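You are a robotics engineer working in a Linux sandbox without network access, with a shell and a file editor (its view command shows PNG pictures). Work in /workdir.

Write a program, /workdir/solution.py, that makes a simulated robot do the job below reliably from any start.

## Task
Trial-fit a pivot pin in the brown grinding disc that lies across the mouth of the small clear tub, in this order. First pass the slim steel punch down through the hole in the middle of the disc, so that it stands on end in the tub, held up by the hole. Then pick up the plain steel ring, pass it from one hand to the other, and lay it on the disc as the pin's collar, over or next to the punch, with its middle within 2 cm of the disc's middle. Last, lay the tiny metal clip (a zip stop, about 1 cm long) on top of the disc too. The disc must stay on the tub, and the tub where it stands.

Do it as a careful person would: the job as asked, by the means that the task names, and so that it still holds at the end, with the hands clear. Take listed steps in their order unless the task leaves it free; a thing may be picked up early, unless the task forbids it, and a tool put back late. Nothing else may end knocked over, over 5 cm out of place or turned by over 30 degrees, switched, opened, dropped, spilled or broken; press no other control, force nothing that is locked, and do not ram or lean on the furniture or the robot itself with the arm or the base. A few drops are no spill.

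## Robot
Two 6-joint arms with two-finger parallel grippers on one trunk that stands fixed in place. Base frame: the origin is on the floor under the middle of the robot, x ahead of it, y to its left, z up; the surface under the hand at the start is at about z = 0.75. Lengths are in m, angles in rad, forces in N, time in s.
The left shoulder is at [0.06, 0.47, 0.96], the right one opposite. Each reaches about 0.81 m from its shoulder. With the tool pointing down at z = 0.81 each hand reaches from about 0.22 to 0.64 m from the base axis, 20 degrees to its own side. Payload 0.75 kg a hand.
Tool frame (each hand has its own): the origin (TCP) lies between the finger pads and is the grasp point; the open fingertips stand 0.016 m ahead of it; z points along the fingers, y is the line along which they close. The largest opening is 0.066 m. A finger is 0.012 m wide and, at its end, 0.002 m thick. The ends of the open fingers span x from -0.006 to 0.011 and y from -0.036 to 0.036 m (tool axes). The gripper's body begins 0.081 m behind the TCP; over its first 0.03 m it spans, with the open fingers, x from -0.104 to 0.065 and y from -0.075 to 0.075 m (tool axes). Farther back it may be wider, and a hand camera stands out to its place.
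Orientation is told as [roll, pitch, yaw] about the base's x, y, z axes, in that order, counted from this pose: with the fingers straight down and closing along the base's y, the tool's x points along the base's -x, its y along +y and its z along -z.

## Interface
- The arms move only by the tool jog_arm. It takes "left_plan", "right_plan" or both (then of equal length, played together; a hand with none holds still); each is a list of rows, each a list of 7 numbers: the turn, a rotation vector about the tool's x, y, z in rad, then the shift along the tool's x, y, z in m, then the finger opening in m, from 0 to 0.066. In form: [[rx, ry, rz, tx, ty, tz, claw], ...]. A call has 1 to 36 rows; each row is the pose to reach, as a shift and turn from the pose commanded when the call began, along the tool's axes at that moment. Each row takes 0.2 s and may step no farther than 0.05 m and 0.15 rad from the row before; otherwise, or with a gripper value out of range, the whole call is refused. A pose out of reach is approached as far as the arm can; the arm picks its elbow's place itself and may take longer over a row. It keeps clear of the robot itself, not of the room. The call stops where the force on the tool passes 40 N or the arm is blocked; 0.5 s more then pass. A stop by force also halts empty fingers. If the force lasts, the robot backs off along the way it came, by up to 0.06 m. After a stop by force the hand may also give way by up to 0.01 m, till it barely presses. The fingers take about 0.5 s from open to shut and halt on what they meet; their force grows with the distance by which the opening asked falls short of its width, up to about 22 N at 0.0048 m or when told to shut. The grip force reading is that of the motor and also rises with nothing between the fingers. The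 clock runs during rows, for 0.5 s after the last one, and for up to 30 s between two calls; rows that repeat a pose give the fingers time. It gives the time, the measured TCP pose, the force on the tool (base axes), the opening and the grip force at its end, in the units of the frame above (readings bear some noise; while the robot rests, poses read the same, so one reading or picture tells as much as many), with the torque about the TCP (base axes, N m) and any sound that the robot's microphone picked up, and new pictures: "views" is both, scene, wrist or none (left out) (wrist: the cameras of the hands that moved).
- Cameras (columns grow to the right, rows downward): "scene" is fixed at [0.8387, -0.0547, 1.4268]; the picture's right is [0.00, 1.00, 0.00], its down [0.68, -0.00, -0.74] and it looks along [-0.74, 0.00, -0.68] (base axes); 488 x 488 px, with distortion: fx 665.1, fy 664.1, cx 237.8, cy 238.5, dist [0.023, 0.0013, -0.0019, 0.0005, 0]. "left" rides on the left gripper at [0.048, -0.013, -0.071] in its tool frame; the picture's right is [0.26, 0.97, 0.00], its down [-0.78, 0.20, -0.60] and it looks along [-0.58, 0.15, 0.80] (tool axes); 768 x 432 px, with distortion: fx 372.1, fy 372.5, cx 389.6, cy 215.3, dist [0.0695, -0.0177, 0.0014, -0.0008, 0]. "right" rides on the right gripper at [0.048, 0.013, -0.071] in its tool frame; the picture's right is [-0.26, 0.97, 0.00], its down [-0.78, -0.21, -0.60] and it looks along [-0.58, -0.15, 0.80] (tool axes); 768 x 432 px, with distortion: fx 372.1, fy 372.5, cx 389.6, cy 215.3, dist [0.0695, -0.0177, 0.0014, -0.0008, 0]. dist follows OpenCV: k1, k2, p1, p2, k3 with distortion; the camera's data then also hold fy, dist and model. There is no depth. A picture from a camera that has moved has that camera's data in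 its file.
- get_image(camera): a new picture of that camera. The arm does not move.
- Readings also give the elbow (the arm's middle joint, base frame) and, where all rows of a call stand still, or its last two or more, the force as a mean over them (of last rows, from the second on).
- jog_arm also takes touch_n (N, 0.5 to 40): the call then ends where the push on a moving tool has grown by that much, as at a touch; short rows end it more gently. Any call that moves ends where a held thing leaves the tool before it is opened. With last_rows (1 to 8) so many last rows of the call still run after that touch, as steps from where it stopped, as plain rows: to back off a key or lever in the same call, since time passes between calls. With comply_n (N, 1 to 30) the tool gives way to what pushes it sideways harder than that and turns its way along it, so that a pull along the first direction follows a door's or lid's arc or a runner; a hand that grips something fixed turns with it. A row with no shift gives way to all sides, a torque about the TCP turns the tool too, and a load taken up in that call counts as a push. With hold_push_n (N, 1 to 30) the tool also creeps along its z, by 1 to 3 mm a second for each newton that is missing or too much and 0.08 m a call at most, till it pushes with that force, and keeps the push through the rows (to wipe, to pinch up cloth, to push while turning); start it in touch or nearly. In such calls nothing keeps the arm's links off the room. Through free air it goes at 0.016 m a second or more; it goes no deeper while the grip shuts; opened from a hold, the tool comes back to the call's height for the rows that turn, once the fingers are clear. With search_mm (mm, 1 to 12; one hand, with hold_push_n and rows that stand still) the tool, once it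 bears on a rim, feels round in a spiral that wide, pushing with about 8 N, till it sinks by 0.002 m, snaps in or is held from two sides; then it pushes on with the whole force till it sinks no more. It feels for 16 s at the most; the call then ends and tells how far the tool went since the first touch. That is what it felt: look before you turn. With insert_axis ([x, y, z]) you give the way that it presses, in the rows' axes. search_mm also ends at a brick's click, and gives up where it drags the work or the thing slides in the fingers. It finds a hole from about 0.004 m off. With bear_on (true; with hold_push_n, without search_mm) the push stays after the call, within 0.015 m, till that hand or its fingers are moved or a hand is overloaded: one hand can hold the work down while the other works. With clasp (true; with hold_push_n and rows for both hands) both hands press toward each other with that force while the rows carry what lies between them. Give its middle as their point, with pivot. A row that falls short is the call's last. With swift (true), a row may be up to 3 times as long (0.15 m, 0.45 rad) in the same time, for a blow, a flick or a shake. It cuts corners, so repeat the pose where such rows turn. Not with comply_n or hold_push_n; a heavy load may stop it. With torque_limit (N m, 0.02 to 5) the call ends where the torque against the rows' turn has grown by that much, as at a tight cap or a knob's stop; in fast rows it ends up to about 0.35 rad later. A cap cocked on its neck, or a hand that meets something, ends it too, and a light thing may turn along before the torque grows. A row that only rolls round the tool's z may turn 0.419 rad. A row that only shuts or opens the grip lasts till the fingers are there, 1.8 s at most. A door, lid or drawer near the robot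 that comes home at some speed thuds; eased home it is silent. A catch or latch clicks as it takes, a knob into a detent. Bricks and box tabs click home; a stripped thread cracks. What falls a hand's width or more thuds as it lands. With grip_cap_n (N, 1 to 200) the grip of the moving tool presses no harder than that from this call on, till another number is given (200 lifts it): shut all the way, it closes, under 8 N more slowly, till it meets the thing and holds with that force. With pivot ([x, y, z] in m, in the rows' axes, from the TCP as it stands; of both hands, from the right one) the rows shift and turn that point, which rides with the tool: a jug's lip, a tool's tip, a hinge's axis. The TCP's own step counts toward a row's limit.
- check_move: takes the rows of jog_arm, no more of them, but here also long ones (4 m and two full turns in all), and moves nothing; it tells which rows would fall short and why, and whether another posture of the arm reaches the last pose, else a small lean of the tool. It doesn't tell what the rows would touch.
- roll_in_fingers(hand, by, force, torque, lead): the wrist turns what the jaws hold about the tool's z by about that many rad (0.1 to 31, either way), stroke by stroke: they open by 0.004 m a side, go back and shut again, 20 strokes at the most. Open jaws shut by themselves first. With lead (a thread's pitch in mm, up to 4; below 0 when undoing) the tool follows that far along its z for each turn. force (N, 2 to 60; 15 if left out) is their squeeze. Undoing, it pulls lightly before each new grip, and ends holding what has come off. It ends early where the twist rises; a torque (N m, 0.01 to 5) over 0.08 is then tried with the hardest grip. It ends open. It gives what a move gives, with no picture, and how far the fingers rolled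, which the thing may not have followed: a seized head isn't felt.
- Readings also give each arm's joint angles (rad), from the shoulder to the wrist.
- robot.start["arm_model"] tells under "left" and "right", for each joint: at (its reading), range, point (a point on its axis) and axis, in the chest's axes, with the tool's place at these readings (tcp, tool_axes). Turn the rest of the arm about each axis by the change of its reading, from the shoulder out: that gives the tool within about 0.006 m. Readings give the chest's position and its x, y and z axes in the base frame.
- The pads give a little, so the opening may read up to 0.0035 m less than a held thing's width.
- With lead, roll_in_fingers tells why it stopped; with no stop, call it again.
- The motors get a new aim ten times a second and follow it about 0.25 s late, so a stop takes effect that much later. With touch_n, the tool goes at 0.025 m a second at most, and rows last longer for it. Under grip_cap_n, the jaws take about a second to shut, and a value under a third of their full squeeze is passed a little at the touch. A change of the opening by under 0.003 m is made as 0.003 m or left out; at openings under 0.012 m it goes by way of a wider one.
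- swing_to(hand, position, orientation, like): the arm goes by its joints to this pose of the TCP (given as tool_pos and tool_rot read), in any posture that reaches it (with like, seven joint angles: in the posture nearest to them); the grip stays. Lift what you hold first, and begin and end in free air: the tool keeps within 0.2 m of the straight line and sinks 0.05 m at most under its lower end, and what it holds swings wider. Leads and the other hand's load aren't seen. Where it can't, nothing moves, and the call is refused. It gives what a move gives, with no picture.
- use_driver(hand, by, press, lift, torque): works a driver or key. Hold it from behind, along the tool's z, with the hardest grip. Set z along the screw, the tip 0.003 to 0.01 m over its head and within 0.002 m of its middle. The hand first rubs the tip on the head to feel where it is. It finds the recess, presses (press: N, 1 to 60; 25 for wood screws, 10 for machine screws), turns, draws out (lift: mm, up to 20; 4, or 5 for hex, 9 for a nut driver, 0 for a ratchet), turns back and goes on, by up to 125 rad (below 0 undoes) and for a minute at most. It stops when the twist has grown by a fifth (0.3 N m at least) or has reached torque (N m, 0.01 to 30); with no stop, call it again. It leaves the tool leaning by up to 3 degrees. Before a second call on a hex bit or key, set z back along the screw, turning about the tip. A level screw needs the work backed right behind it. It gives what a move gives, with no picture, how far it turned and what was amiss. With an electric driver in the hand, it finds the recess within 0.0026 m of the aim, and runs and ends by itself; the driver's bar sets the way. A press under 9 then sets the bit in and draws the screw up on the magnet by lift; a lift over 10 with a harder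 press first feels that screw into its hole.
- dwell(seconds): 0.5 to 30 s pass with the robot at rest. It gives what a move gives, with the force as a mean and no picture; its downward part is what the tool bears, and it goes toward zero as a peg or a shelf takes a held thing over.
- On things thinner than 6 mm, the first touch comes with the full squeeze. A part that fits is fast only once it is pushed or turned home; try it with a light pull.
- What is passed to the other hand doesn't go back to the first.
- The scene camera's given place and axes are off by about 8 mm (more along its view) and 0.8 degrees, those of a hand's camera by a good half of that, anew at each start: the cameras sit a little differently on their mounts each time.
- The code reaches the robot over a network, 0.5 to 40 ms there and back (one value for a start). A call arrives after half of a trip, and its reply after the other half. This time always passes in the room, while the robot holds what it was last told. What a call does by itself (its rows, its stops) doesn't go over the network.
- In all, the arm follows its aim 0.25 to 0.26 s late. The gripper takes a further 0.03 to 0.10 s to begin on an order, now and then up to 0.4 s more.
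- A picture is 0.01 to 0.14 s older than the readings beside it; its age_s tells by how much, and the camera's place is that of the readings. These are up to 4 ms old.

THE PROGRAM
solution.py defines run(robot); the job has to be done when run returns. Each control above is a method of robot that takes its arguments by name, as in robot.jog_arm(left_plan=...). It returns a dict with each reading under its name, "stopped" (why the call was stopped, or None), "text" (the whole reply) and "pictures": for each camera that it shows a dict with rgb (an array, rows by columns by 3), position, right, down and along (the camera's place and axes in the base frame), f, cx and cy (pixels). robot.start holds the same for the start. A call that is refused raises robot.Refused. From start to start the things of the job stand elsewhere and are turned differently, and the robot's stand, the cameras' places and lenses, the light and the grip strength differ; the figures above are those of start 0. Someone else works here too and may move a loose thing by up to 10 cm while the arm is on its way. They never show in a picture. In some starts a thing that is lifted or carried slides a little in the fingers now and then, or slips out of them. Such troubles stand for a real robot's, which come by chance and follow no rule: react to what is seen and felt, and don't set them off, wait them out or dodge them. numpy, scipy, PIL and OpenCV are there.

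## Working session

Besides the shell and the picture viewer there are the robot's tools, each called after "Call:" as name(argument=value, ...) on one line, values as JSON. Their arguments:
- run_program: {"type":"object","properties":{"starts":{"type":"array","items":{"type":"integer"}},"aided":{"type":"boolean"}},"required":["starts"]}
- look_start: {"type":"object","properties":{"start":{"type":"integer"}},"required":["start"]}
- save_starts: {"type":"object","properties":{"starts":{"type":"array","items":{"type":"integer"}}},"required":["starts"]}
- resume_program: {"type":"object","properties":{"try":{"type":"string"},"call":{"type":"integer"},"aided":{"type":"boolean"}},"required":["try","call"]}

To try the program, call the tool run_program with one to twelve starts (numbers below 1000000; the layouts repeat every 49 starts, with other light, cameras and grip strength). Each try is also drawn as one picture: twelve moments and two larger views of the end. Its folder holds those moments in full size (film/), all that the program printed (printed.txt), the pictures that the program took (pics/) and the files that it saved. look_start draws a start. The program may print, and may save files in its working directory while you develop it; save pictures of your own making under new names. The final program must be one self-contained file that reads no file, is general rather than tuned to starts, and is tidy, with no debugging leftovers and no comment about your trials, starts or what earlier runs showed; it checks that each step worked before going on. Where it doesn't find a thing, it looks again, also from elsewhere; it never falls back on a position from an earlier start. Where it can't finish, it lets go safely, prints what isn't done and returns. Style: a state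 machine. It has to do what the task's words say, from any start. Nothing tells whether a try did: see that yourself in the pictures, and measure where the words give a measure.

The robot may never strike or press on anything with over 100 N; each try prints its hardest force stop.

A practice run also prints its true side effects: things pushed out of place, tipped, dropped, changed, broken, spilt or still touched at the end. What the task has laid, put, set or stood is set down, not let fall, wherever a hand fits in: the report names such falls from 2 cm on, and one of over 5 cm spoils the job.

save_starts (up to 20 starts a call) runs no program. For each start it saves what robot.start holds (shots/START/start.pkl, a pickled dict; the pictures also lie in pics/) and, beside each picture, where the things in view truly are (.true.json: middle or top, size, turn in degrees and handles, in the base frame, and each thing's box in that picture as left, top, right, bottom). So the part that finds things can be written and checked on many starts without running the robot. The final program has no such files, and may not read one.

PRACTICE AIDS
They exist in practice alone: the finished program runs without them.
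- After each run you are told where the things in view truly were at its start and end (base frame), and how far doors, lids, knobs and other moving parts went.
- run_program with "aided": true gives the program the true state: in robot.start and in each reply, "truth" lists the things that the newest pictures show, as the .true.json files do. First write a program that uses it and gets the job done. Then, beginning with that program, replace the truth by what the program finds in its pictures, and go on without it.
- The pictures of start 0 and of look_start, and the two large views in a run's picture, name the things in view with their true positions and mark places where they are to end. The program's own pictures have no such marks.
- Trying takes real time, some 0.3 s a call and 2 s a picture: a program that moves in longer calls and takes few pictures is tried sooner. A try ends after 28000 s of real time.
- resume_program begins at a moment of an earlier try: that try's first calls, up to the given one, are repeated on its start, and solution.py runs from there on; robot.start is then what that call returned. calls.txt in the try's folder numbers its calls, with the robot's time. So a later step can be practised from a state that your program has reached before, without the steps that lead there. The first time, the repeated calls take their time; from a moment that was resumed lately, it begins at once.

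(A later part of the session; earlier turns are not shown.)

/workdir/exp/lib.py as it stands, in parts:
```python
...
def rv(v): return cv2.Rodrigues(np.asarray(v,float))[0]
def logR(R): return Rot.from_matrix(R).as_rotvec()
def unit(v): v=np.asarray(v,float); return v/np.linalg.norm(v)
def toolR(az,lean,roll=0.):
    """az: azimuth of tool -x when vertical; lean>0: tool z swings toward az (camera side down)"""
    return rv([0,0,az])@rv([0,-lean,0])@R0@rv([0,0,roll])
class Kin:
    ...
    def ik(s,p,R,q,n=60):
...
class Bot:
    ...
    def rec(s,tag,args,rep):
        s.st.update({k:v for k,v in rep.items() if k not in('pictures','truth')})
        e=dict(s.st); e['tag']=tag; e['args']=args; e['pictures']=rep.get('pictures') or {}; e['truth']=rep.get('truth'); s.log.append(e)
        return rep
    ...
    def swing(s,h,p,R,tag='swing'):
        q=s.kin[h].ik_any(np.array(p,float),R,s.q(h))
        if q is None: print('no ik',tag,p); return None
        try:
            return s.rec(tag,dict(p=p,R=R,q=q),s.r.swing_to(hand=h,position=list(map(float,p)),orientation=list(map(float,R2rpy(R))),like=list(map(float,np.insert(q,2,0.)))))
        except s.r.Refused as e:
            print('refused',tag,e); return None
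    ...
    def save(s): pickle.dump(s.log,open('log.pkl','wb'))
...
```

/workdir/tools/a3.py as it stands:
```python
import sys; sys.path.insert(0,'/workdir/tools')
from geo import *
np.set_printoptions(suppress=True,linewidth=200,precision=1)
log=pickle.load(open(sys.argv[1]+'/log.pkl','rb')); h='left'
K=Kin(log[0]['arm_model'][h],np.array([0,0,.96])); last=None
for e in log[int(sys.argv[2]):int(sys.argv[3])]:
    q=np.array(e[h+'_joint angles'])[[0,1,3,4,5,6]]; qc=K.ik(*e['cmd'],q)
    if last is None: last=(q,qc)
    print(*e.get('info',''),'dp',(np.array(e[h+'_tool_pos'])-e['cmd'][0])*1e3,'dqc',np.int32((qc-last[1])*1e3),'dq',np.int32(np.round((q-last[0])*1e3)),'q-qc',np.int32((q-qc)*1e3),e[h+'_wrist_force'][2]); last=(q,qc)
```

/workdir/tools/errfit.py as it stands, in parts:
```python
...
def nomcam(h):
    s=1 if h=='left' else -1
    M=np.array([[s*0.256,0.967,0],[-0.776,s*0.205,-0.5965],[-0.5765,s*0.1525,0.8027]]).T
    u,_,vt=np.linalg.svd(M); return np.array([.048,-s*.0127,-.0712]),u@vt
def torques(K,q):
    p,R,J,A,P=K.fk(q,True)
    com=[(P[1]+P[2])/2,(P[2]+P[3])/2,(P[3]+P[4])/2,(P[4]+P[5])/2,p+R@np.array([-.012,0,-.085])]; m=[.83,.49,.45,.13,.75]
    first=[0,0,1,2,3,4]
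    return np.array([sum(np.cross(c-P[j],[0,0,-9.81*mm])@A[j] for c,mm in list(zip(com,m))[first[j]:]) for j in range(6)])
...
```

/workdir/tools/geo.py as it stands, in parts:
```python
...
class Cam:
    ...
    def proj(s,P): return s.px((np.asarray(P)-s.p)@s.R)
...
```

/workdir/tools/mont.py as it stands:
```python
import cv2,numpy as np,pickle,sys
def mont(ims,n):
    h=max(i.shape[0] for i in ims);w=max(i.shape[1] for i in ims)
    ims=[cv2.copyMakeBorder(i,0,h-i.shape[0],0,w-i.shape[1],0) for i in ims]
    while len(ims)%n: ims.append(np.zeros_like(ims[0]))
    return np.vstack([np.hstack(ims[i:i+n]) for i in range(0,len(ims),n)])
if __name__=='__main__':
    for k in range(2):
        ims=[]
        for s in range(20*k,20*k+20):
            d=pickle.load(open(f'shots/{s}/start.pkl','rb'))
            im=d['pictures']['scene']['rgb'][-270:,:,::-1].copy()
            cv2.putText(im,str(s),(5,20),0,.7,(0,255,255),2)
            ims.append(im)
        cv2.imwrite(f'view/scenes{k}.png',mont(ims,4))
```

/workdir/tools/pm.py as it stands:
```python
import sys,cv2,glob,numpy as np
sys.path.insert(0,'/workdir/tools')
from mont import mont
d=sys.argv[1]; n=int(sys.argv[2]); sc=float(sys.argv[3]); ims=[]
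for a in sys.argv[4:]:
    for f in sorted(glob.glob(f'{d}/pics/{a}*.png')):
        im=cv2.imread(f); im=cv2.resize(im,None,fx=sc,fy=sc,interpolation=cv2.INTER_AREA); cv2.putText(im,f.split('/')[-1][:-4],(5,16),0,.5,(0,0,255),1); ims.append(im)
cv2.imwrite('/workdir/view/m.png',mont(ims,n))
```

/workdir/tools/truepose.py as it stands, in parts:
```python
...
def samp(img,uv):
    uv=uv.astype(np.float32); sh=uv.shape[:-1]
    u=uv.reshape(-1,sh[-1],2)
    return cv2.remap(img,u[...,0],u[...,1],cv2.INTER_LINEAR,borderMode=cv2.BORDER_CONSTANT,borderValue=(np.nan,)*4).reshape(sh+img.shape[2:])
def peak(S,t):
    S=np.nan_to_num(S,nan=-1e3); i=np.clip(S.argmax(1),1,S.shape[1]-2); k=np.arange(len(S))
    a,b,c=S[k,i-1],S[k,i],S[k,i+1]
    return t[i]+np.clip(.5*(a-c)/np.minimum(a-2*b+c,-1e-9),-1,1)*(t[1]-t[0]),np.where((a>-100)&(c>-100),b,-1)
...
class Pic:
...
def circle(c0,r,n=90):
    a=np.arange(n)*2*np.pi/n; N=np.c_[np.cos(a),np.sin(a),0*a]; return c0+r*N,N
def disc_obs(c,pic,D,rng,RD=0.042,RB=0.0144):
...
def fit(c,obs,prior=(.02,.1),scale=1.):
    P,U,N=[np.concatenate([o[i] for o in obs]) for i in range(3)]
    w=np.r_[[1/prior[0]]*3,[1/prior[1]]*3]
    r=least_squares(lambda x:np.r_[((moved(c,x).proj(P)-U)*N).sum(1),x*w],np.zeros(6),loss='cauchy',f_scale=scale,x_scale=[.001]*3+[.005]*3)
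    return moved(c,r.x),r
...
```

```bash
cd /workdir; cat > tools/a4.py <<'E'
import sys; sys.path.insert(0,'/workdir/tools')
from errfit import *
np.set_printoptions(suppress=True,linewidth=200,precision=1)
A=[]
for d in ['runs/004_start0','runs/004_start1','runs/004_start2']:
    log=pickle.load(open(d+'/log.pkl','rb'))
    for h in('left','right'):
        K=Kin(log[0]['arm_model'][h],np.array([0,0,.96])); D=[]
        Q=lambda e:np.array(e[h+'_joint angles'])[[0,1,3,4,5,6]]
        for a,b,c in zip(log,log[1:],log[2:]):
            if b['tag']=='swing' and h in c['pictures']:
                q=Q(c); qc=K.ik(b['args']['p'],b['args']['R'],q); D.append((q-qc,q-Q(a),torques(K,q)))
        e,dq,t=map(np.array,zip(*D)); A.append((e,dq,t))
        o=''
        for j in range(6):
            for s in(1,-1):
                m=dq[:,j]*s>.06; o+=' %5.1f(%4.1f)'%(e[m,j].mean()*1e3,e[m,j].std()*1e3)
            o+=' |'
        print(h[0],o)
e,dq,t=[np.concatenate(x) for x in zip(*A)]
for j in range(6):
    for s in(1,-1):
        m=dq[:,j]*s>.06; X=np.c_[np.ones(m.sum()),t[m,j]]; c=np.linalg.lstsq(X,e[m,j]*1e3,rcond=None)[0]
        print(j,s,m.sum(),c,'res %.1f'%(e[m,j]*1e3-X@c).std(),'tau',t[m,j].min().round(1),t[m,j].max().round(1))
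E
python3 tools/a4.py; python3 tools/a3.py runs/005_start1 62 75
```

```text
l   -1.3( 1.3)   2.9( 1.3) |   9.0( 4.0)  43.4( 3.5) |  -0.9( 2.6)  10.5( 5.2) |  -5.1( 3.6)   0.4( 4.2) |  -0.8( 3.7)   3.8( 2.9) |  -2.7( 2.8)   5.9( 3.1) |
r   -1.9( 1.4)   1.9( 0.9) |   4.2( 1.5)  39.7( 5.0) |  -0.2( 2.2)  11.0( 1.9) |  -5.5( 5.2)   2.5( 3.9) |  -1.8( 2.6)   4.5( 3.6) |  -3.7( 2.1)   5.9( 4.9) |
l   -3.1( 1.2)   3.1( 1.6) |   7.1( 1.7)  42.3( 3.0) |  -0.4( 1.9)  14.7( 3.0) |  -3.8( 5.4)  -0.4(10.1) |  -1.2( 3.3)   2.4( 2.8) |  -4.4( 2.9)   6.4( 8.4) |
r   -2.6( 1.9)   2.4( 1.1) |   5.5( 2.8)  32.1( 5.9) |  -1.1( 1.8)  11.9( 3.8) |  -3.3( 2.1)   4.2( 4.6) |  -1.2( 3.7)   3.7( 1.9) |  -1.7( 2.5)   0.4( 4.1) |
l   -2.1( 1.1)   1.9( 0.8) |   8.6( 3.4)  45.9( 2.5) |  -0.7( 3.0)  11.9( 5.7) |  -4.3( 5.4)   2.5( 3.3) |  -1.8( 4.7)   4.4( 2.5) |  -1.3( 2.8)   2.2( 3.7) |
r   -3.9( 1.4)   2.6( 1.5) |   6.0( 2.5)  37.8( 5.1) |  -1.6( 2.0)  13.2( 3.5) |  -1.3( 4.9)   6.2( 9.7) |  -3.1( 3.2)   4.5( 2.9) |  -7.4( 7.4)   4.3( 4.7) |
0 1 60 [-2.5  0. ] res 1.7 tau 0.0 0.0
0 -1 47 [2.5 0. ] res 1.3 tau 0.0 0.0
1 1 49 [-11.1   2. ] res 2.5 tau 5.7 10.3
1 -1 51 [10.3  4.1] res 1.8 tau 2.6 9.4
2 1 64 [-4.6  0.9] res 2.3 tau 3.8 4.6
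2 -1 58 [2.3 2.3] res 4.4 tau 3.8 4.8
3 1 61 [-2.3 10.7] res 4.5 tau -0.6 0.3
3 -1 55 [1.9 9.4] res 6.6 tau -0.3 0.5
4 1 57 [-2.8  5.5] res 3.6 tau -0.1 0.6
4 -1 58 [2.7 4.1] res 2.8 tau -0.5 0.6
5 1 57 [ -3.3 -18.1] res 4.4 tau -0.0 0.1
5 -1 74 [4.2 9.5] res 5.6 tau -0.1 0.1
dp [ -1.6   3.6 -25.5] dqc [0 0 0 0 0 0] dq [0 0 0 0 0 0] q-qc [-3 44 -2 -6  8 17] -4.4
[0. 0. 0.] 1 5 dp [ -1.9   3.6 -25.4] dqc [0 0 0 0 0 0] dq [ 0 -1  2  0 -2  0] q-qc [-3 43  0 -6  6 17] -4.3
[0. 0. 3.] 1 0 dp [ -1.9   3.8 -27.6] dqc [ 0 -4 -3  0  8  0] dq [ 0 -2  0  0  0 -2] q-qc [-3 46  2 -6 -1 15] -6.2
[0. 0. 3.] 1 0 dp [ -2.3   3.8 -28.3] dqc [ 0 -4 -3  0  8  0] dq [ 0 -5  0  0  7  0] q-qc [-3 46  6 -6 -2 15] -6.9
[0. 0. 3.] 1 0 dp [ -3.2   4.5 -29.5] dqc [ 0 -4 -3  0  8  0] dq [ 2 -6  0  0  9  0] q-qc [-1 45  9 -6 -1 14] -8.1
[0. 0. 3.] 1 0 dp [ -3.7   4.8 -30.2] dqc [ 0 -4 -3  0  8  0] dq [ 0 -5 -2  0  7  0] q-qc [-1 45 10 -6 -2 14] -7.9
[0. 0. 3.] 1 0 dp [ -4.4   5.2 -31.4] dqc [ 0 -4 -3  0  8  0] dq [ 0 -3  0  2  8  0] q-qc [-1 46 14 -4 -2 14] -9.7
[0. 0. 3.] 1 0 dp [ -4.3   5.5 -31. ] dqc [ 0 -4 -3  0  8  0] dq [ 0 -6 -4 -2 11 -2] q-qc [-1 45 13 -6  0 12] -10.1
[0. 0. 3.] 1 0 dp [ -4.1   5.1 -31.8] dqc [ 0 -4 -3  0  8  0] dq [ 0 -3 -5  0  7  0] q-qc [-1 46 12 -6  0 12] -9.4
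[ 0.  0. -3.] 1 0 dp [ -4.    4.7 -28.3] dqc [ 0  4  3  0 -8  0] dq [ 0  0  0 -2  0  0] q-qc [-1 42  8 -8  7 12] -5.6
[ 0.  0. -3.] 1 0 dp [ -4.1   3.4 -24.3] dqc [ 0  4  3  0 -8  0] dq [  0   0   0  12  -5 -17] q-qc [-1 37  5  3 10 -4] -3.4
[ 0.  0. -3.] 1 0 dp [ -2.9   2.2 -20.1] dqc [ 0  4  3  0 -8  0] dq [ 0 -2  0  2 -9  0] q-qc [-1 31  1  5  9 -4] -1.3
[ 0.  0. -3.] 1 0 dp [ -2.    1.4 -16.1] dqc [ 0  4  3  0 -8  0] dq [ 0  0  0  2 -9 -2] q-qc [-1 26 -1  7  8 -5] 0.6
```

```bash
cd /workdir
cat > tools/fingers.py <<'E'
import sys; sys.path.insert(0,'/workdir/tools')
from truepose import *
from errfit import nomcam
np.set_printoptions(suppress=True,linewidth=200,precision=2)
def model(g,w):
    hx,t,a1,b1,a3,gap=g; P=[];T=[];C=[];K=[]
    for sg in(-1,1):
        y=w/2+gap
        for k,(a,d,ss) in enumerate((([hx,y+t,0],[a1,b1,-1],np.linspace(.002,.022,14)),([hx,y,0],[-1,0,0],np.linspace(.0012,2*hx-.0012,7)),([-hx,y,0],[-a3,0,-1],np.linspace(.002,.03,14)),([hx,y,0],[0,1,0],np.array([.35,.5,.65])*t))):
            m=np.array([1,sg,1]); p=(np.array(a)+ss[:,None]*np.array(d))*m+[0,0,.016]
            P.append(p);T.append(np.tile(np.array(d)*m,(len(ss),1)));C.append(np.tile(np.array([0,y+.003,.006])*m,(len(ss),1)));K+=[k+(4 if sg>0 else 0)]*len(ss)
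    return np.concatenate(P),np.concatenate(T),np.concatenate(C),np.array(K)
def nrm(c,P,T,C):
    uv=c.proj(P); t=c.proj(P+1e-4*T)-uv; n=np.c_[t[:,1],-t[:,0]]; n/=np.linalg.norm(n,axis=1)[:,None]
    return uv,n*np.sign(((uv-c.proj(C))*n).sum(1))[:,None]
def obs(c,L,g,w,rng):
    P,T,C,K=model(g,w); uv,n=nrm(c,P,T,C); t=np.arange(-rng,rng+.1,.5)
    o,st=peak(np.gradient(samp(L,uv[:,None]+t[None,:,None]*n[:,None]),.5,axis=1),t)
    return uv+o[:,None]*n,n,st>.05
if __name__=='__main__':
    g=np.array([.004,.002,.2,.45,.25,0]); S=[]
    def add(h,pics):
        c=Cam(pics[0][0]); c.p,c.R=nomcam(h); Ls=[(Pic(Cam(p)).L,w) for p,w in pics]
        P,T,C,K=model(g,Ls[0][1]); uv,n=nrm(c,P,T,C)
        dx=np.mgrid[-.018:.0181:.001,-.015:.0151:.001,-.015:.0151:.002].reshape(3,-1).T
        U=c.proj(P[None]-dx[:,None]); Lc=np.minimum(cv2.GaussianBlur(Ls[0][0],(0,0),2),.7)
        sc=np.nansum(samp(Lc,U+3*n)-samp(Lc,U-3*n),1); c.p=c.p+dx[sc.argmax()]
        S.append(dict(h=h,c=c,L=Ls,x=np.r_[dx[sc.argmax()],0,0,0]))
    log=pickle.load(open('runs/003_start0/log.pkl','rb'))
    for h in('left','right'): add(h,[(e['pictures'][h],e[h+'_opening']) for e in log if e['tag']=='fingers' and h in e['pictures'] and e[h+'_opening']>.03][::-1])
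    for s in range(1,40):
        d=pickle.load(open(f'shots/{s}/start.pkl','rb'))
        for h in('left','right'): add(h,[(d['pictures'][h],d[h+'_opening'])])
    def cam(s,x):
        c=copy.copy(s['c']); p,R=nomcam(s['h']); c.p=p+x[:3]; c.R=rv(x[3:])@R; return c
    from scipy.sparse import lil_matrix
    for rng in(8,5,3,3):
        O=[[obs(cam(s,s['x']),L,g,w,rng) for L,w in s['L']] for s in S]
        def res(X,parts=False):
            out=[]
            for i,(s,os_) in enumerate(zip(S,O)):
                x=X[6+6*i:12+6*i]; c=cam(s,x)
                out.append(np.concatenate([((c.proj(model(X[:6],w)[0])-u)*n).sum(1)*ok for (L,w),(u,n,ok) in zip(s['L'],os_)]+[x[3:]/.008*1.,x[:3]/.02]))
            return out if parts else np.concatenate(out)
        X=np.r_[g,np.concatenate([s['x'] for s in S])]; pr=res(X,True); sp=lil_matrix((sum(map(len,pr)),len(X))); k=0
        for i,r in enumerate(pr): sp[k:k+len(r),:6]=1; sp[k:k+len(r),6+6*i:12+6*i]=1; k+=len(r)
        r=least_squares(res,X,jac_sparsity=sp,loss='soft_l1',f_scale=.5,x_scale='jac',max_nfev=25); g=r.x[:6]
        for i,s in enumerate(S): s['x']=r.x[6+6*i:12+6*i]
        print(rng,g*[1e3,1e3,1,1,1,1e3],np.median(np.abs(r.fun)))
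    X=np.array([s['x'] for s in S]); print('mean',X.mean(0)*[1e3,1e3,1e3,57.3,57.3,57.3],'sd',X.std(0)*[1e3,1e3,1e3,57.3,57.3,57.3],'max',np.abs(X).max(0)*[1e3,1e3,1e3,57.3,57.3,57.3])
    print(X[:6]*[1e3,1e3,1e3,57.3,57.3,57.3]); pr=res(r.x,True)
    for k in(0,1): print(np.median([p[:76] for p in pr[k::2]],0))
    print(pr[0][76:152]); print(g.tolist())
E
time python3 tools/fingers.py
```

```text
8 [ 4.75  1.58  0.22  0.38  0.2  -0.23] 0.304199278127589
5 [5.09 1.55 0.27 0.21 0.16 0.6 ] 0.125997366458318
3 [5.12 1.54 0.27 0.22 0.17 0.78] 0.11561956250438638
3 [5.12 1.54 0.27 0.22 0.17 0.77] 0.11162642107043674
mean [-1.62  0.04 -2.44 -0.08 -0.09 -0.01] sd [3.59 3.52 4.8  1.75 0.61 0.67] max [10.31  6.99 11.76  3.    1.5   1.18]
[[  1.07   1.97  -3.87   1.4    1.09   0.59]
 [  5.03  -3.39 -11.22  -1.91   0.8   -0.73]
 [-10.08   2.81   4.93   1.73  -1.36   0.29]
 [ -2.96  -6.37  -4.92  -1.35  -0.49  -0.33]
 [ -3.48   2.65   1.2    1.92  -0.88   0.6 ]
 [  4.44  -5.29  -8.1   -1.25   0.58  -0.44]]
[ 0.04  0.02  0.03 -0.    0.    0.03  0.04  0.03  0.03  0.04 -0.01 -0.    0.03  0.07 -0.06 -0.12  0.01  0.   -0.02 -0.03  0.   -0.14 -0.14 -0.08 -0.06 -0.04 -0.01  0.05  0.    0.07  0.08  0.11  0.14
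  0.24  0.25  0.07  0.07  0.01 -0.07 -0.04 -0.05 -0.06 -0.03 -0.08 -0.06  0.01  0.03  0.01  0.    0.04  0.05  0.02  0.15  0.06  0.01 -0.03 -0.02 -0.1  -0.15  0.08  0.09  0.03  0.06  0.02  0.01 -0.05
 -0.    0.01 -0.04 -0.07 -0.04 -0.07 -0.04  0.03 -0.03 -0.06]
[-0.02  0.   -0.03 -0.05 -0.05 -0.04 -0.03 -0.01 -0.04 -0.01  0.   -0.02  0.02  0.04  0.06  0.08  0.01 -0.01 -0.02 -0.09 -0.13  0.14  0.14  0.1   0.09  0.04 -0.04 -0.01  0.   -0.08 -0.04 -0.05 -0.11
 -0.1  -0.15  0.06 -0.01 -0.03  0.06  0.02  0.    0.   -0.    0.    0.    0.    0.    0.    0.01  0.    0.    0.01 -0.01  0.    0.    0.    0.    0.    0.   -0.1  -0.09 -0.08 -0.04  0.   -0.02 -0.01
  0.02  0.01  0.12  0.11  0.16  0.19  0.28  0.06  0.03  0.  ]
[ 0.9   0.6   0.58  0.7   0.36  0.43  0.3   0.14  0.08 -0.02 -0.05 -0.15 -0.52 -0.67 -2.14 -2.08 -2.16 -2.98 -2.   -1.89 -2.03 -1.54 -1.4  -1.05 -0.79 -0.48 -0.29 -0.06  0.47  0.44  1.15  1.29  1.57
  2.06  2.64 -0.02 -0.03  0.29  0.04 -0.01  0.19  0.08 -0.12 -0.09 -0.13 -0.22 -0.26 -0.31 -0.26 -0.49 -0.39 -0.48 -0.25 -0.36 -0.41 -0.19 -0.5  -0.65 -0.67 -0.32  0.09  0.32  0.2   0.52  0.89  1.
  1.37  1.24  1.57  1.77  2.17  2.3   2.69 -0.01 -0.03 -0.08]
[0.005119063571244332, 0.001535681232714823, 0.26952724549481305, 0.22178869854227293, 0.16612258665610075, 0.0007747284306030679]
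real	0m29.727s
user	0m28.985s
sys	0m1.324s
```

```bash
cd /workdir; cat > exp/e4.py <<'E'
def run(robot):
    b=Bot(robot)
    try:
        b.swing('left',[.4,.3,.92],toolR(0,0)); b.swing('right',[.42,-.24,.92],toolR(0,-.1))
        for w in(.066,.048,.032,.018):
            rows=[[0,0,0,0,0,0,w]]*3
            b.rec('fingers',{},robot.jog_arm(left_plan=rows,right_plan=rows,views='wrist'))
    finally:
        b.save()
E
cat exp/lib.py exp/e4.py > solution.py
```

```text
(no output)
```

Call:
run_program(starts=[3,4,5,6,7], aided=true)

```text
start 3: the program ran to its end; ended at 8 s after 6 calls; force stops 0; side effects: none; picture: runs/006_start3/film.png
truly, at the start (base frame, m): steel punch middle [0.423, 0.138, 0.754], turned -73.0 degrees; small lidded tub middle [0.374, -0.06, 0.774], turned -90.0 degrees; steel ring middle [0.505, 0.193, 0.752], turned -34.0 degrees; grinding disc middle [0.374, -0.06, 0.8], turned -90.0 degrees; zip stop middle [0.513, -0.294, 0.751], turned -63.0 degrees; left lid clip middle [0.604, -0.338, 0.798], turned to -0.0 degrees (shut 0.0, open 100.0); lid middle [0.444, -0.48, 0.847], turned -90.0 degrees; lid middle [0.294, -0.47, 0.758], turned -90.0 degrees; parts jar middle [0.444, -0.48, 0.797], turned -90.0 degrees; lid middle [0.604, -0.425, 0.809], turned -90.0 degrees
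truly, at the end (base frame, m): steel punch middle [0.423, 0.138, 0.754], turned -73.0 degrees; small lidded tub middle [0.374, -0.06, 0.774], turned -90.0 degrees; steel ring middle [0.505, 0.193, 0.752], turned -34.0 degrees; grinding disc middle [0.374, -0.06, 0.8], turned -90.0 degrees; zip stop middle [0.513, -0.294, 0.751], turned -63.0 degrees; left lid clip middle [0.604, -0.338, 0.798], turned to -0.0 degrees (shut 0.0, open 100.0); lid middle [0.444, -0.48, 0.847], turned -90.0 degrees; parts jar middle [0.444, -0.48, 0.797], turned -90.0 degrees; lid middle [0.604, -0.425, 0.809], turned -90.0 degrees; lid middle [0.294, -0.47, 0.758], turned -90.0 degrees; open gusset bag middle [0.74, -0.22, 0.778]; right lid clip middle [0.604, -0.512, 0.798], turned to -0.0 degrees (shut 0.0, open 100.0); open gusset bag middle [0.74, -0.11, 0.778]; flour scoop middle [0.744, -0.41, 0.771], turned -90.0 degrees
truly, parts that move: left lid clip turns from 0 (shut) to 100 (open) degrees: -0 at the start, -0 to -0 on the way, -0 at the end; right lid clip turns from 0 (shut) to 100 (open) degrees: -0 at the start, -0 to -0 on the way, -0 at the end

start 4: the program ran to its end; ended at 8 s after 6 calls; force stops 0; side effects: none; picture: runs/006_start4/film.png
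truly, at the start (base frame, m): steel punch middle [0.375, 0.139, 0.754], turned 146.0 degrees; small lidded tub middle [0.453, -0.11, 0.774], turned -90.0 degrees; steel ring middle [0.474, 0.108, 0.752], turned 74.0 degrees; grinding disc middle [0.453, -0.11, 0.8], turned -90.0 degrees; zip stop middle [0.388, -0.22, 0.751], turned -80.0 degrees; lid middle [0.523, -0.53, 0.847], turned -90.0 degrees; lid middle [0.373, -0.52, 0.758], turned -90.0 degrees; parts jar middle [0.523, -0.53, 0.797], turned -90.0 degrees; left lid clip middle [0.683, -0.388, 0.798], turned to -0.0 degrees (shut 0.0, open 100.0)
truly, at the end (base frame, m): steel punch middle [0.375, 0.139, 0.754], turned 146.0 degrees; small lidded tub middle [0.453, -0.11, 0.774], turned -90.0 degrees; steel ring middle [0.474, 0.108, 0.752], turned 74.0 degrees; grinding disc middle [0.453, -0.11, 0.8], turned -90.0 degrees; zip stop middle [0.388, -0.22, 0.751], turned -80.0 degrees; lid middle [0.523, -0.53, 0.847], turned -90.0 degrees; lid middle [0.373, -0.52, 0.758], turned -90.0 degrees; parts jar middle [0.523, -0.53, 0.797], turned -90.0 degrees; open gusset bag middle [0.74, -0.27, 0.778]; lid middle [0.683, -0.475, 0.809], turned -90.0 degrees; clip-lid box middle [0.683, -0.475, 0.78], turned -90.0 degrees
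truly, parts that move: left lid clip turns from 0 (shut) to 100 (open) degrees: -0 at the start, -0 to -0 on the way, -0 at the end

start 5: the program ran to its end; ended at 8 s after 6 calls; force stops 0; side effects: none; picture: runs/006_start5/film.png
truly, at the start (base frame, m): steel punch middle [0.409, 0.228, 0.754], turned -160.0 degrees; small lidded tub middle [0.474, -0.01, 0.774], turned -90.0 degrees; steel ring middle [0.496, 0.151, 0.752], turned -132.0 degrees; grinding disc middle [0.474, -0.01, 0.8], turned -90.0 degrees; zip stop middle [0.553, -0.102, 0.751], turned -153.0 degrees; lid middle [0.394, -0.42, 0.758], turned -90.0 degrees
truly, at the end (base frame, m): steel punch middle [0.409, 0.228, 0.754], turned -160.0 degrees; small lidded tub middle [0.474, -0.01, 0.774], turned -90.0 degrees; steel ring middle [0.496, 0.151, 0.752], turned -132.0 degrees; grinding disc middle [0.474, -0.01, 0.8], turned -90.0 degrees; zip stop middle [0.553, -0.102, 0.751], turned -153.0 degrees; lid middle [0.394, -0.42, 0.758], turned -90.0 degrees; lid middle [0.544, -0.43, 0.847], turned -90.0 degrees; parts jar middle [0.544, -0.43, 0.797], turned -90.0 degrees; left lid clip middle [0.704, -0.288, 0.798], turned to -0.0 degrees (shut 0.0, open 100.0); lid middle [0.704, -0.375, 0.809], turned -90.0 degrees; clip-lid box middle [0.704, -0.375, 0.78], turned -90.0 degrees
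truly, parts that move: left lid clip turns from 0 (shut) to 100 (open) degrees: -0 at the start, -0 to -0 on the way, -0 at the end

start 6: the program ran to its end; ended at 8 s after 6 calls; force stops 0; side effects: none; picture: runs/006_start6/film.png
truly, at the start (base frame, m): steel punch middle [0.37, 0.199, 0.754], turned -94.0 degrees; small lidded tub middle [0.41, 0.01, 0.774], turned -90.0 degrees; steel ring middle [0.487, 0.307, 0.752], turned 58.0 degrees; grinding disc middle [0.41, 0.01, 0.8], turned -90.0 degrees; zip stop middle [0.496, -0.173, 0.751], turned 55.0 degrees; lid middle [0.48, -0.41, 0.847], turned -90.0 degrees; lid middle [0.33, -0.4, 0.758], turned -90.0 degrees; left lid clip middle [0.64, -0.268, 0.798], turned to -0.0 degrees (shut 0.0, open 100.0); parts jar middle [0.48, -0.41, 0.797], turned -90.0 degrees; lid middle [0.64, -0.355, 0.809], turned -90.0 degrees
truly, at the end (base frame, m): steel punch middle [0.37, 0.199, 0.754], turned -94.0 degrees; small lidded tub middle [0.41, 0.01, 0.774], turned -90.0 degrees; steel ring middle [0.487, 0.307, 0.752], turned 58.0 degrees; grinding disc middle [0.41, 0.01, 0.8], turned -90.0 degrees; zip stop middle [0.496, -0.173, 0.751], turned 55.0 degrees; lid middle [0.48, -0.41, 0.847], turned -90.0 degrees; parts jar middle [0.48, -0.41, 0.797], turned -90.0 degrees; lid middle [0.33, -0.4, 0.758], turned -90.0 degrees; left lid clip middle [0.64, -0.268, 0.798], turned to -0.0 degrees (shut 0.0, open 100.0); lid middle [0.64, -0.355, 0.809], turned -90.0 degrees; clip-lid box middle [0.64, -0.355, 0.78], turned -90.0 degrees; open gusset bag middle [0.74, -0.06, 0.778]
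truly, parts that move: left lid clip turns from 0 (shut) to 100 (open) degrees: -0 at the start, -0 to -0 on the way, -0 at the end

start 7: the program ran to its end; ended at 7 s after 6 calls; force stops 0; side effects: none; picture: runs/006_start7/film.png
truly, at the start (base frame, m): steel punch middle [0.445, 0.214, 0.754], turned 136.0 degrees; small lidded tub middle [0.532, -0.06, 0.774], turned -90.0 degrees; steel ring middle [0.574, 0.229, 0.752], turned 74.0 degrees; grinding disc middle [0.532, -0.06, 0.8], turned -90.0 degrees; zip stop middle [0.462, -0.245, 0.751], turned 56.0 degrees; lid middle [0.452, -0.47, 0.758], turned -90.0 degrees
truly, at the end (base frame, m): steel punch middle [0.445, 0.214, 0.754], turned 136.0 degrees; small lidded tub middle [0.532, -0.06, 0.774], turned -90.0 degrees; steel ring middle [0.574, 0.229, 0.752], turned 74.0 degrees; grinding disc middle [0.532, -0.06, 0.8], turned -90.0 degrees; zip stop middle [0.462, -0.245, 0.751], turned 56.0 degrees; lid middle [0.452, -0.47, 0.758], turned -90.0 degrees; lid middle [0.602, -0.48, 0.847], turned -90.0 degrees; parts jar middle [0.602, -0.48, 0.797], turned -90.0 degrees; open gusset bag middle [0.79, -0.22, 0.778]; clip-lid box middle [0.762, -0.425, 0.78], turned -90.0 degrees; open gusset bag middle [0.79, -0.11, 0.778]
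truly, parts that move: left lid clip turns from 0 (shut) to 100 (open) degrees: -0 at the start, -0 to -0 on the way, -0 at the end
```

```bash
cd /workdir; cat > tools/fingers2.py <<'E'
import sys; sys.path.insert(0,'/workdir/tools')
from fingers import *
# per finger: A=(xa,ya,za) inner +x corner, B=(xb,yb,zb) inner -x corner, O=outer +x corner, slopes of outer edge and of inner -x edge
def model2(G,w):
    P=[];T=[];C=[]
    for sg,g in zip((-1,1),(G[:13],G[13:])):
        o=np.array([0,w/2,.016]); A=g[:3]+o;B=g[3:6]+o;O=g[6:9]+o
        for a,d,ss in ((O,[g[9],g[10],-1],np.linspace(.002,.022,14)),(A,B-A,np.linspace(.15,.85,7)),(B,[g[11],g[12],-1],np.linspace(.002,.03,14)),(A,O-A,np.array([.35,.5,.65]))):
            m=np.array([1,sg,1]); P.append((a+ss[:,None]*np.array(d))*m);T.append(np.tile(unit(d)*m,(len(ss),1)));C.append(np.tile((o+[0,.003,-.01])*m,(len(ss),1)))
    return np.concatenate(P),np.concatenate(T),np.concatenate(C)
def obs2(c,L,g,w,rng):
    P,T,C=model2(g,w); uv,n=nrm(c,P,T,C); t=np.arange(-rng,rng+.1,.5)
    o,st=peak(np.gradient(samp(L,uv[:,None]+t[None,:,None]*n[:,None]),.5,axis=1),t)
    return uv+o[:,None]*n,n,st>.05
g0=np.array([.0045,0,0,-.0045,0,0,.0045,.0016,0,.22,.35,-.2,0]); S=[]
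for d in [f'runs/006_start{k}' for k in(3,4,5,6,7)]:
    log=pickle.load(open(d+'/log.pkl','rb'))
    for h in('left','right'):
        pics=[(e['pictures'][h],e[h+'_opening']) for e in log if e['tag']=='fingers']
        c=Cam(pics[0][0]); c.p,c.R=nomcam(h); Ls=[(Pic(Cam(p)).L,w) for p,w in pics]
        P,T,C=model2(np.r_[g0,g0],Ls[0][1]); uv,n=nrm(c,P,T,C)
        dx=np.mgrid[-.018:.0181:.001,-.015:.0151:.001,-.015:.0151:.002].reshape(3,-1).T
        U=c.proj(P[None]-dx[:,None]); Lc=np.minimum(cv2.GaussianBlur(Ls[0][0],(0,0),2),.7)
        sc=np.nansum(samp(Lc,U+3*n)-samp(Lc,U-3*n),1)
        S.append(dict(h=h,c=c,L=Ls,x=np.r_[dx[sc.argmax()],0,0,0]))
def cam(s,x):
    c=copy.copy(s['c']); p,R=nomcam(s['h']); c.p=p+x[:3]; c.R=rv(x[3:])@R; return c
for sym in(1,0):
  G=np.r_[g0,g0] if sym else G
  for rng in(10,6,3,3):
    O=[[obs2(cam(s,s['x']),L,G,w,rng) for L,w in s['L']] for s in S]
    def res(X,parts=False):
        out=[]; G=X[:26]
        for i,(s,os_) in enumerate(zip(S,O)):
            x=X[26+6*i:32+6*i]; c=cam(s,x)
            out.append(np.concatenate([((c.proj(model2(G,w)[0])-u)*n).sum(1)*ok for (L,w),(u,n,ok) in zip(s['L'],os_)]+[x[3:]/.008*.5,x[:3]/.05]))
        if parts: return out
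        return np.r_[np.concatenate(out),(G[0]+G[3]+G[13]+G[16])*1e4,(G[2]+G[5]+G[15]+G[18])*1e4,(G[:13]-G[13:])*np.r_[[1e3]*9,[10]*4]*(100 if sym else .5),(G[[6,8]]-G[[0,2]])*1e3,(G[[19,21]]-G[[13,15]])*1e3]
    X=np.r_[G,np.concatenate([s['x'] for s in S])]
    r=least_squares(res,X,loss='soft_l1',f_scale=.5,x_scale='jac',max_nfev=12); G=r.x[:26]
    for i,s in enumerate(S): s['x']=r.x[26+6*i:32+6*i]
  print(G.reshape(2,13)*np.r_[[1e3]*9,[1]*4],np.median(np.abs(r.fun)),np.percentile(np.abs(r.fun),95))
  print(np.array([s['x'] for s in S])*[1e3,1e3,1e3,57.3,57.3,57.3]); print(np.round(G,5).tolist())
ims=[]
for s in S[:2]:
    for L,w in s['L'][::3]:
        im=cv2.resize(np.uint8(np.clip(L**.6*200,0,255))[40:330,200:580],None,fx=2,fy=2,interpolation=cv2.INTER_CUBIC); im=cv2.cvtColor(im,8)
        for u in cam(s,s['x']).proj(model2(G,w)[0]): cv2.circle(im,tuple(np.int32((u+.5-[200,40])*2)),1,(0,0,255),-1)
        ims.append(im)
from mont import mont
cv2.imwrite('view/m.png',mont(ims,2))
E
time python3 tools/fingers2.py
```

```text
[[ 4.89  0.07  0.16 -4.89 -0.07 -0.16  4.75  1.65  0.54  0.2   0.44 -0.36  0.1 ]
 [ 4.89  0.07  0.16 -4.89 -0.07 -0.16  4.74  1.65  0.54  0.2   0.44 -0.36  0.1 ]] 0.11882136599542877 0.38146121879031253
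[[-6.45  0.63  1.06 -0.24  0.07  0.42]
 [-4.01  3.71  3.65  0.19 -0.29  0.27]
 [-2.5  -2.63  4.78 -0.45 -0.03  0.01]
 [-2.23 -3.11  0.18  0.06  0.09 -0.14]
 [ 4.37  4.76 -8.24 -0.13  0.36  0.32]
 [-0.23  0.7  -3.81 -0.19  0.36 -0.5 ]
 [-8.87  1.35 -0.07  0.37 -0.44 -0.11]
 [-0.97 -1.98  4.27  0.41 -0.03  0.13]
 [ 0.28 -0.45 -1.58  0.09 -0.51 -0.09]
 [-5.02 -0.52  1.31 -0.2   0.28 -0.27]]
[0.00489, 7e-05, 0.00016, -0.00489, -7e-05, -0.00016, 0.00475, 0.00165, 0.00054, 0.20217, 0.43536, -0.36162, 0.10125, 0.00489, 7e-05, 0.00016, -0.00489, -7e-05, -0.00016, 0.00474, 0.00165, 0.00054, 0.20226, 0.43542, -0.36151, 0.10121]
[[ 4.92  0.06  0.13 -4.91 -0.05 -0.09  4.82  1.62  0.4   0.2   0.44 -0.36  0.1 ]
 [ 4.87  0.07  0.19 -4.88 -0.09 -0.23  4.7   1.65  0.61  0.2   0.44 -0.36  0.1 ]] 0.11968621557509733 0.3841744132747704
[[-6.48  0.57  1.04 -0.28  0.09  0.43]
 [-4.02  3.65  3.66  0.15 -0.29  0.27]
 [-2.5  -2.68  4.79 -0.48 -0.04  0.02]
 [-2.23 -3.2   0.2   0.    0.08 -0.14]
 [ 4.34  4.72 -8.26 -0.16  0.38  0.34]
 [-0.19  0.62 -3.78 -0.23  0.33 -0.5 ]
 [-8.9   1.29 -0.08  0.33 -0.42 -0.09]
 [-0.96 -2.07  4.28  0.36 -0.04  0.12]
 [ 0.31 -0.52 -1.58  0.05 -0.53 -0.09]
 [-5.02 -0.61  1.33 -0.26  0.28 -0.26]]
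[0.00492, 6e-05, 0.00013, -0.00491, -5e-05, -9e-05, 0.00482, 0.00162, 0.0004, 0.20096, 0.43897, -0.36109, 0.10159, 0.00487, 7e-05, 0.00019, -0.00488, -9e-05, -0.00023, 0.0047, 0.00165, 0.00061, 0.2016, 0.43681, -0.36191, 0.1006]
real	0m32.330s
user	0m36.249s
sys	0m0.284s
```

View /workdir/view/m.png

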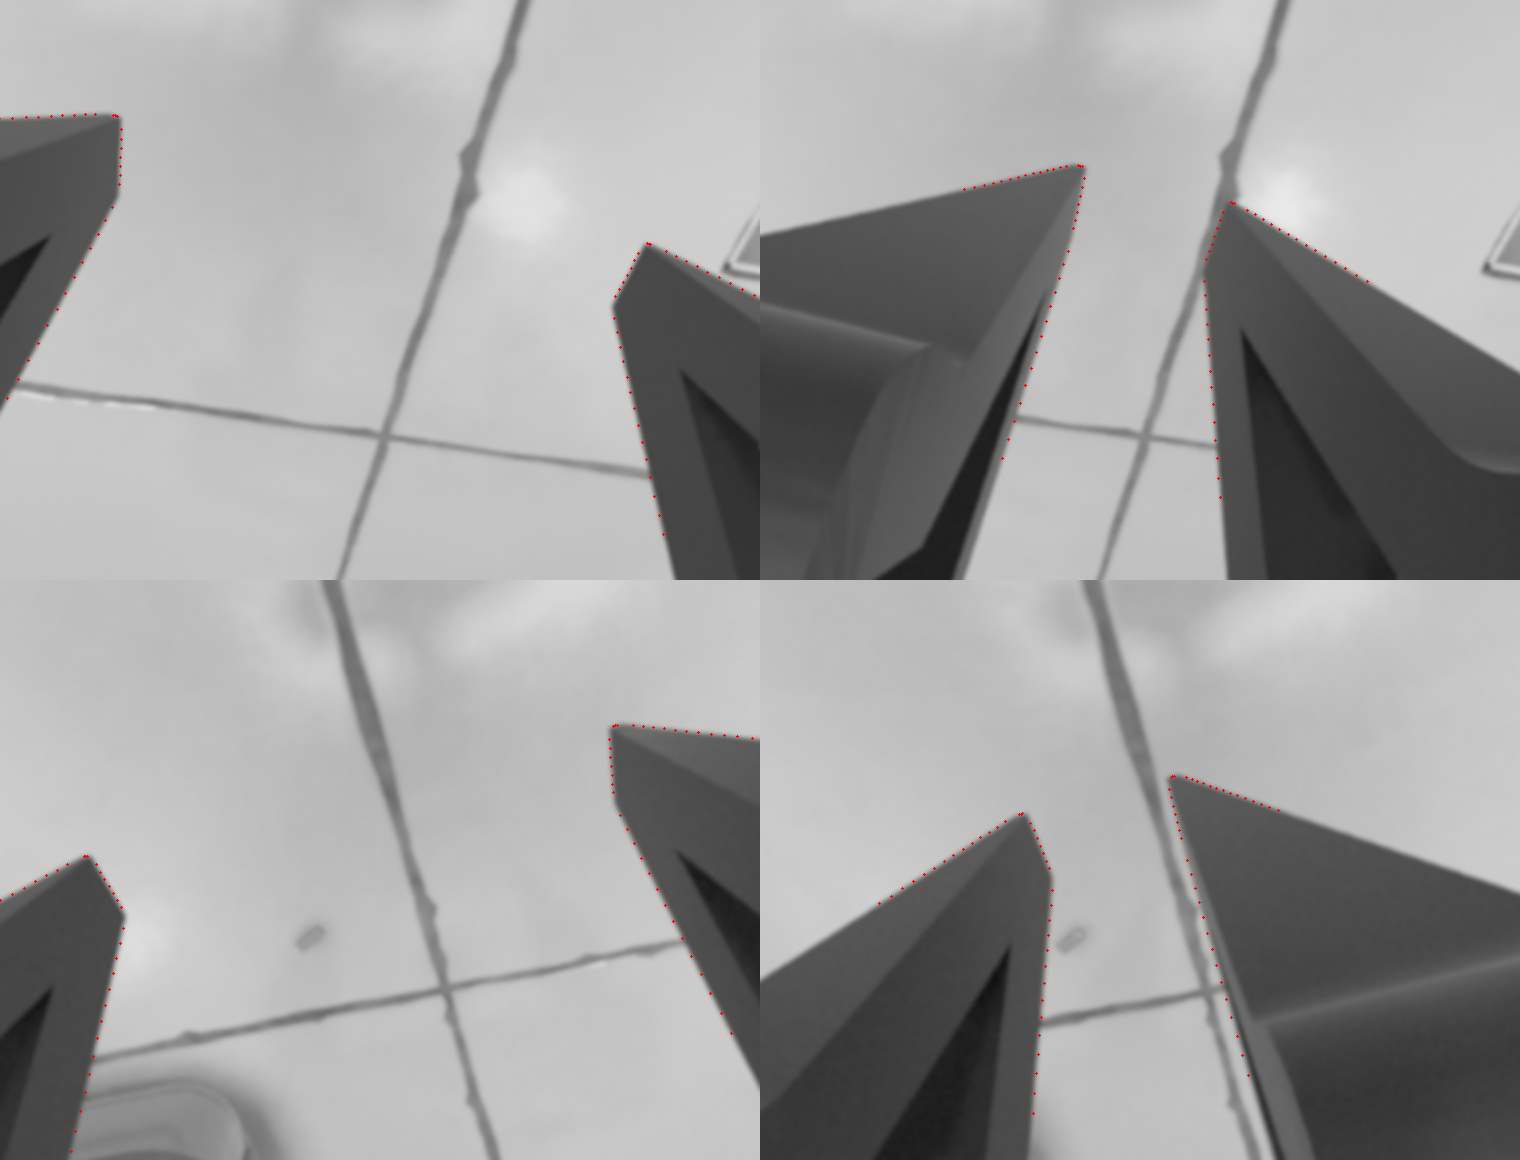

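```bash
cd /workdir
cat > tools/caltest.py <<'E'
import sys; sys.path.insert(0,'/workdir/tools')
from truepose import *
from errfit import nomcam,torques
import os
np.set_printoptions(suppress=True,linewidth=200,precision=2)
SETS=[]
if not os.path.exists('view/sets.pkl'):
  for d in ['runs/004_start0','runs/004_start1','runs/004_start2']:
    T=pickle.load(open(d+'/true.pkl','rb')); log=pickle.load(open(d+'/log.pkl','rb'))
    E=[(h,e) for e in log if e['tag']=='cal' for h in e['pictures']]
    for (h,e),o in zip(E,T['out']):
        c=Cam(e['pictures'][h]); pic=Pic(c); c.p,c.R=o['p'],o['R']
        for rng in(4,3): ob=disc_obs(c,pic,T['D'],rng); c,r=fit(c,[ob],prior=(.05,.3),scale=.5)
        o['dc']=c.R.T@(T['D']-c.p); o['dn']=c.R[2]; o['ndo']=len(ob[0])
    for h in('left','right'):
        K=Kin(T['model'][h],np.array([0,0,.96])); O=[o for o in T['out'] if o['h']==h and o['sd'][3:].max()<.005 and o['med']<.5]
        for o in O: o['q']=K.ik(o['tp'],o['tR'],o['q']); o['tau']=torques(K,o['q'])
        SETS.append((h,K,O,T['D']))
  pickle.dump(SETS,open('view/sets.pkl','wb'))
SETS=pickle.load(open('view/sets.pkl','rb'))
A=np.array([np.r_[(o['dc']-o['R'].T@(D-o['p']))*1e3,np.degrees(np.linalg.norm(np.cross(o['dn'],o['R'][2]))),o['ndo']] for h,K,O,D in SETS for o in O if o['ndo']>110])
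print('disc-only vs true: rms',np.sqrt((A**2).mean(0)),'mean',A.mean(0),'95',np.percentile(A[:,3],[50,95]))
# general model: each joint gets a full 6-dof placement error
def campose(K,h,q,x):
    cp,cR=nomcam(h); R=np.eye(3);t=np.zeros(3)
    for j,(a,p,d) in enumerate(zip(K.ax,K.pt,q-K.at)):
        e=x[12+6*j:18+6*j]; Q=rv(e[3:]); t=R@(p-Q@p+e[:3])+t; R=R@Q
        Q=rv(a*(d*(1+x[48+j])+x[j])); t=R@(p-Q@p)+t; R=R@Q
    p=R@K.tcp+t; R=R@K.R
    return p+R@(cp+x[6:9]),R@rv(x[9:12])@cR
def prior(lp,lr,g,bp=None,br=None):
    s=np.r_[np.radians([1.2,1.2,1.5,3,2.5,4]),[.007]*3,[.008]*3,np.tile([lp]*3+[lr]*3,6),[g]*6]
    if bp: s[12:15]=bp; s[15:18]=br
    return s
if __name__=='__main__':
  for name,sg in(('none',prior(1e-6,1e-6,1e-6)),('base',prior(1e-6,1e-6,1e-6,.004,.012)),('pos',prior(.002,1e-6,1e-6)),('rot',prior(1e-6,.008,1e-6)),('gain',prior(1e-6,1e-6,.01)),('all',prior(.002,.008,.01))):
    out=[];X=[]
    for h,K,O,D in SETS:
        def res(x): return np.r_[np.concatenate([np.r_[(p-o['p'])*1e3/.7,np.degrees(logR(R@o['R'].T))/.15] for o in O for p,R in [campose(K,h,o['q'],x*sg)]]),x]
        r=least_squares(res,np.zeros(54),max_nfev=6); e=r.fun[:-54].reshape(-1,6)*[.7,.7,.7,.15,.15,.15]
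        out.append(np.r_[np.sqrt((e**2).mean(0)),r.cost+.5*np.linalg.slogdet(r.jac.T@r.jac)[1]]); X.append(r.x*sg)
    print(name,np.mean(out,0))
    if name=='all': X=np.array(X); print(np.sqrt((X[:,12:48]**2).mean(0)).reshape(6,6)*[1e3,1e3,1e3,57,57,57]); print(X[:,48:]*100)
E
time python3 tools/caltest.py
```

```text
disc-only vs true: rms [  0.19   0.25   0.84   0.99 159.17] mean [ -0.04  -0.08   0.22   0.92 158.56] 95 [0.96 1.34]
none [  1.3    1.17   1.12   0.22   0.25   0.23 202.55]
base [  1.05   0.7    0.77   0.14   0.19   0.15 135.17]
pos [  0.83   0.62   0.65   0.15   0.19   0.16 131.23]
rot [  1.15   0.94   0.81   0.15   0.18   0.15 155.68]
gain [  1.1    1.04   0.93   0.22   0.25   0.22 195.31]
all [  0.76   0.58   0.62   0.13   0.16   0.14 137.02]
[[2.57 2.64 1.57 0.54 0.24 0.1 ]
 [0.73 0.81 1.59 0.16 0.21 0.1 ]
 [0.44 0.8  1.27 0.06 0.06 0.2 ]
 [0.95 1.09 0.44 0.06 0.07 0.13]
 [1.04 0.97 0.76 0.07 0.05 0.12]
 [0.57 0.58 0.46 0.1  0.2  0.04]]
[[ 0.39  0.3   0.12  0.02 -0.05 -0.12]
 [ 0.03 -0.35 -0.67 -0.51 -0.14 -0.06]
 [ 0.73 -0.26 -0.01 -0.46 -0.04  0.08]
 [-0.12  0.38 -0.06  0.04 -0.17  0.01]
 [ 0.84 -0.26 -0.73 -0.33 -0.47  0.05]
 [ 1.07  0.22 -0.35 -0.26 -0.45 -0.03]]
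real	0m45.355s
user	1m2.915s
sys	0m0.215s
```

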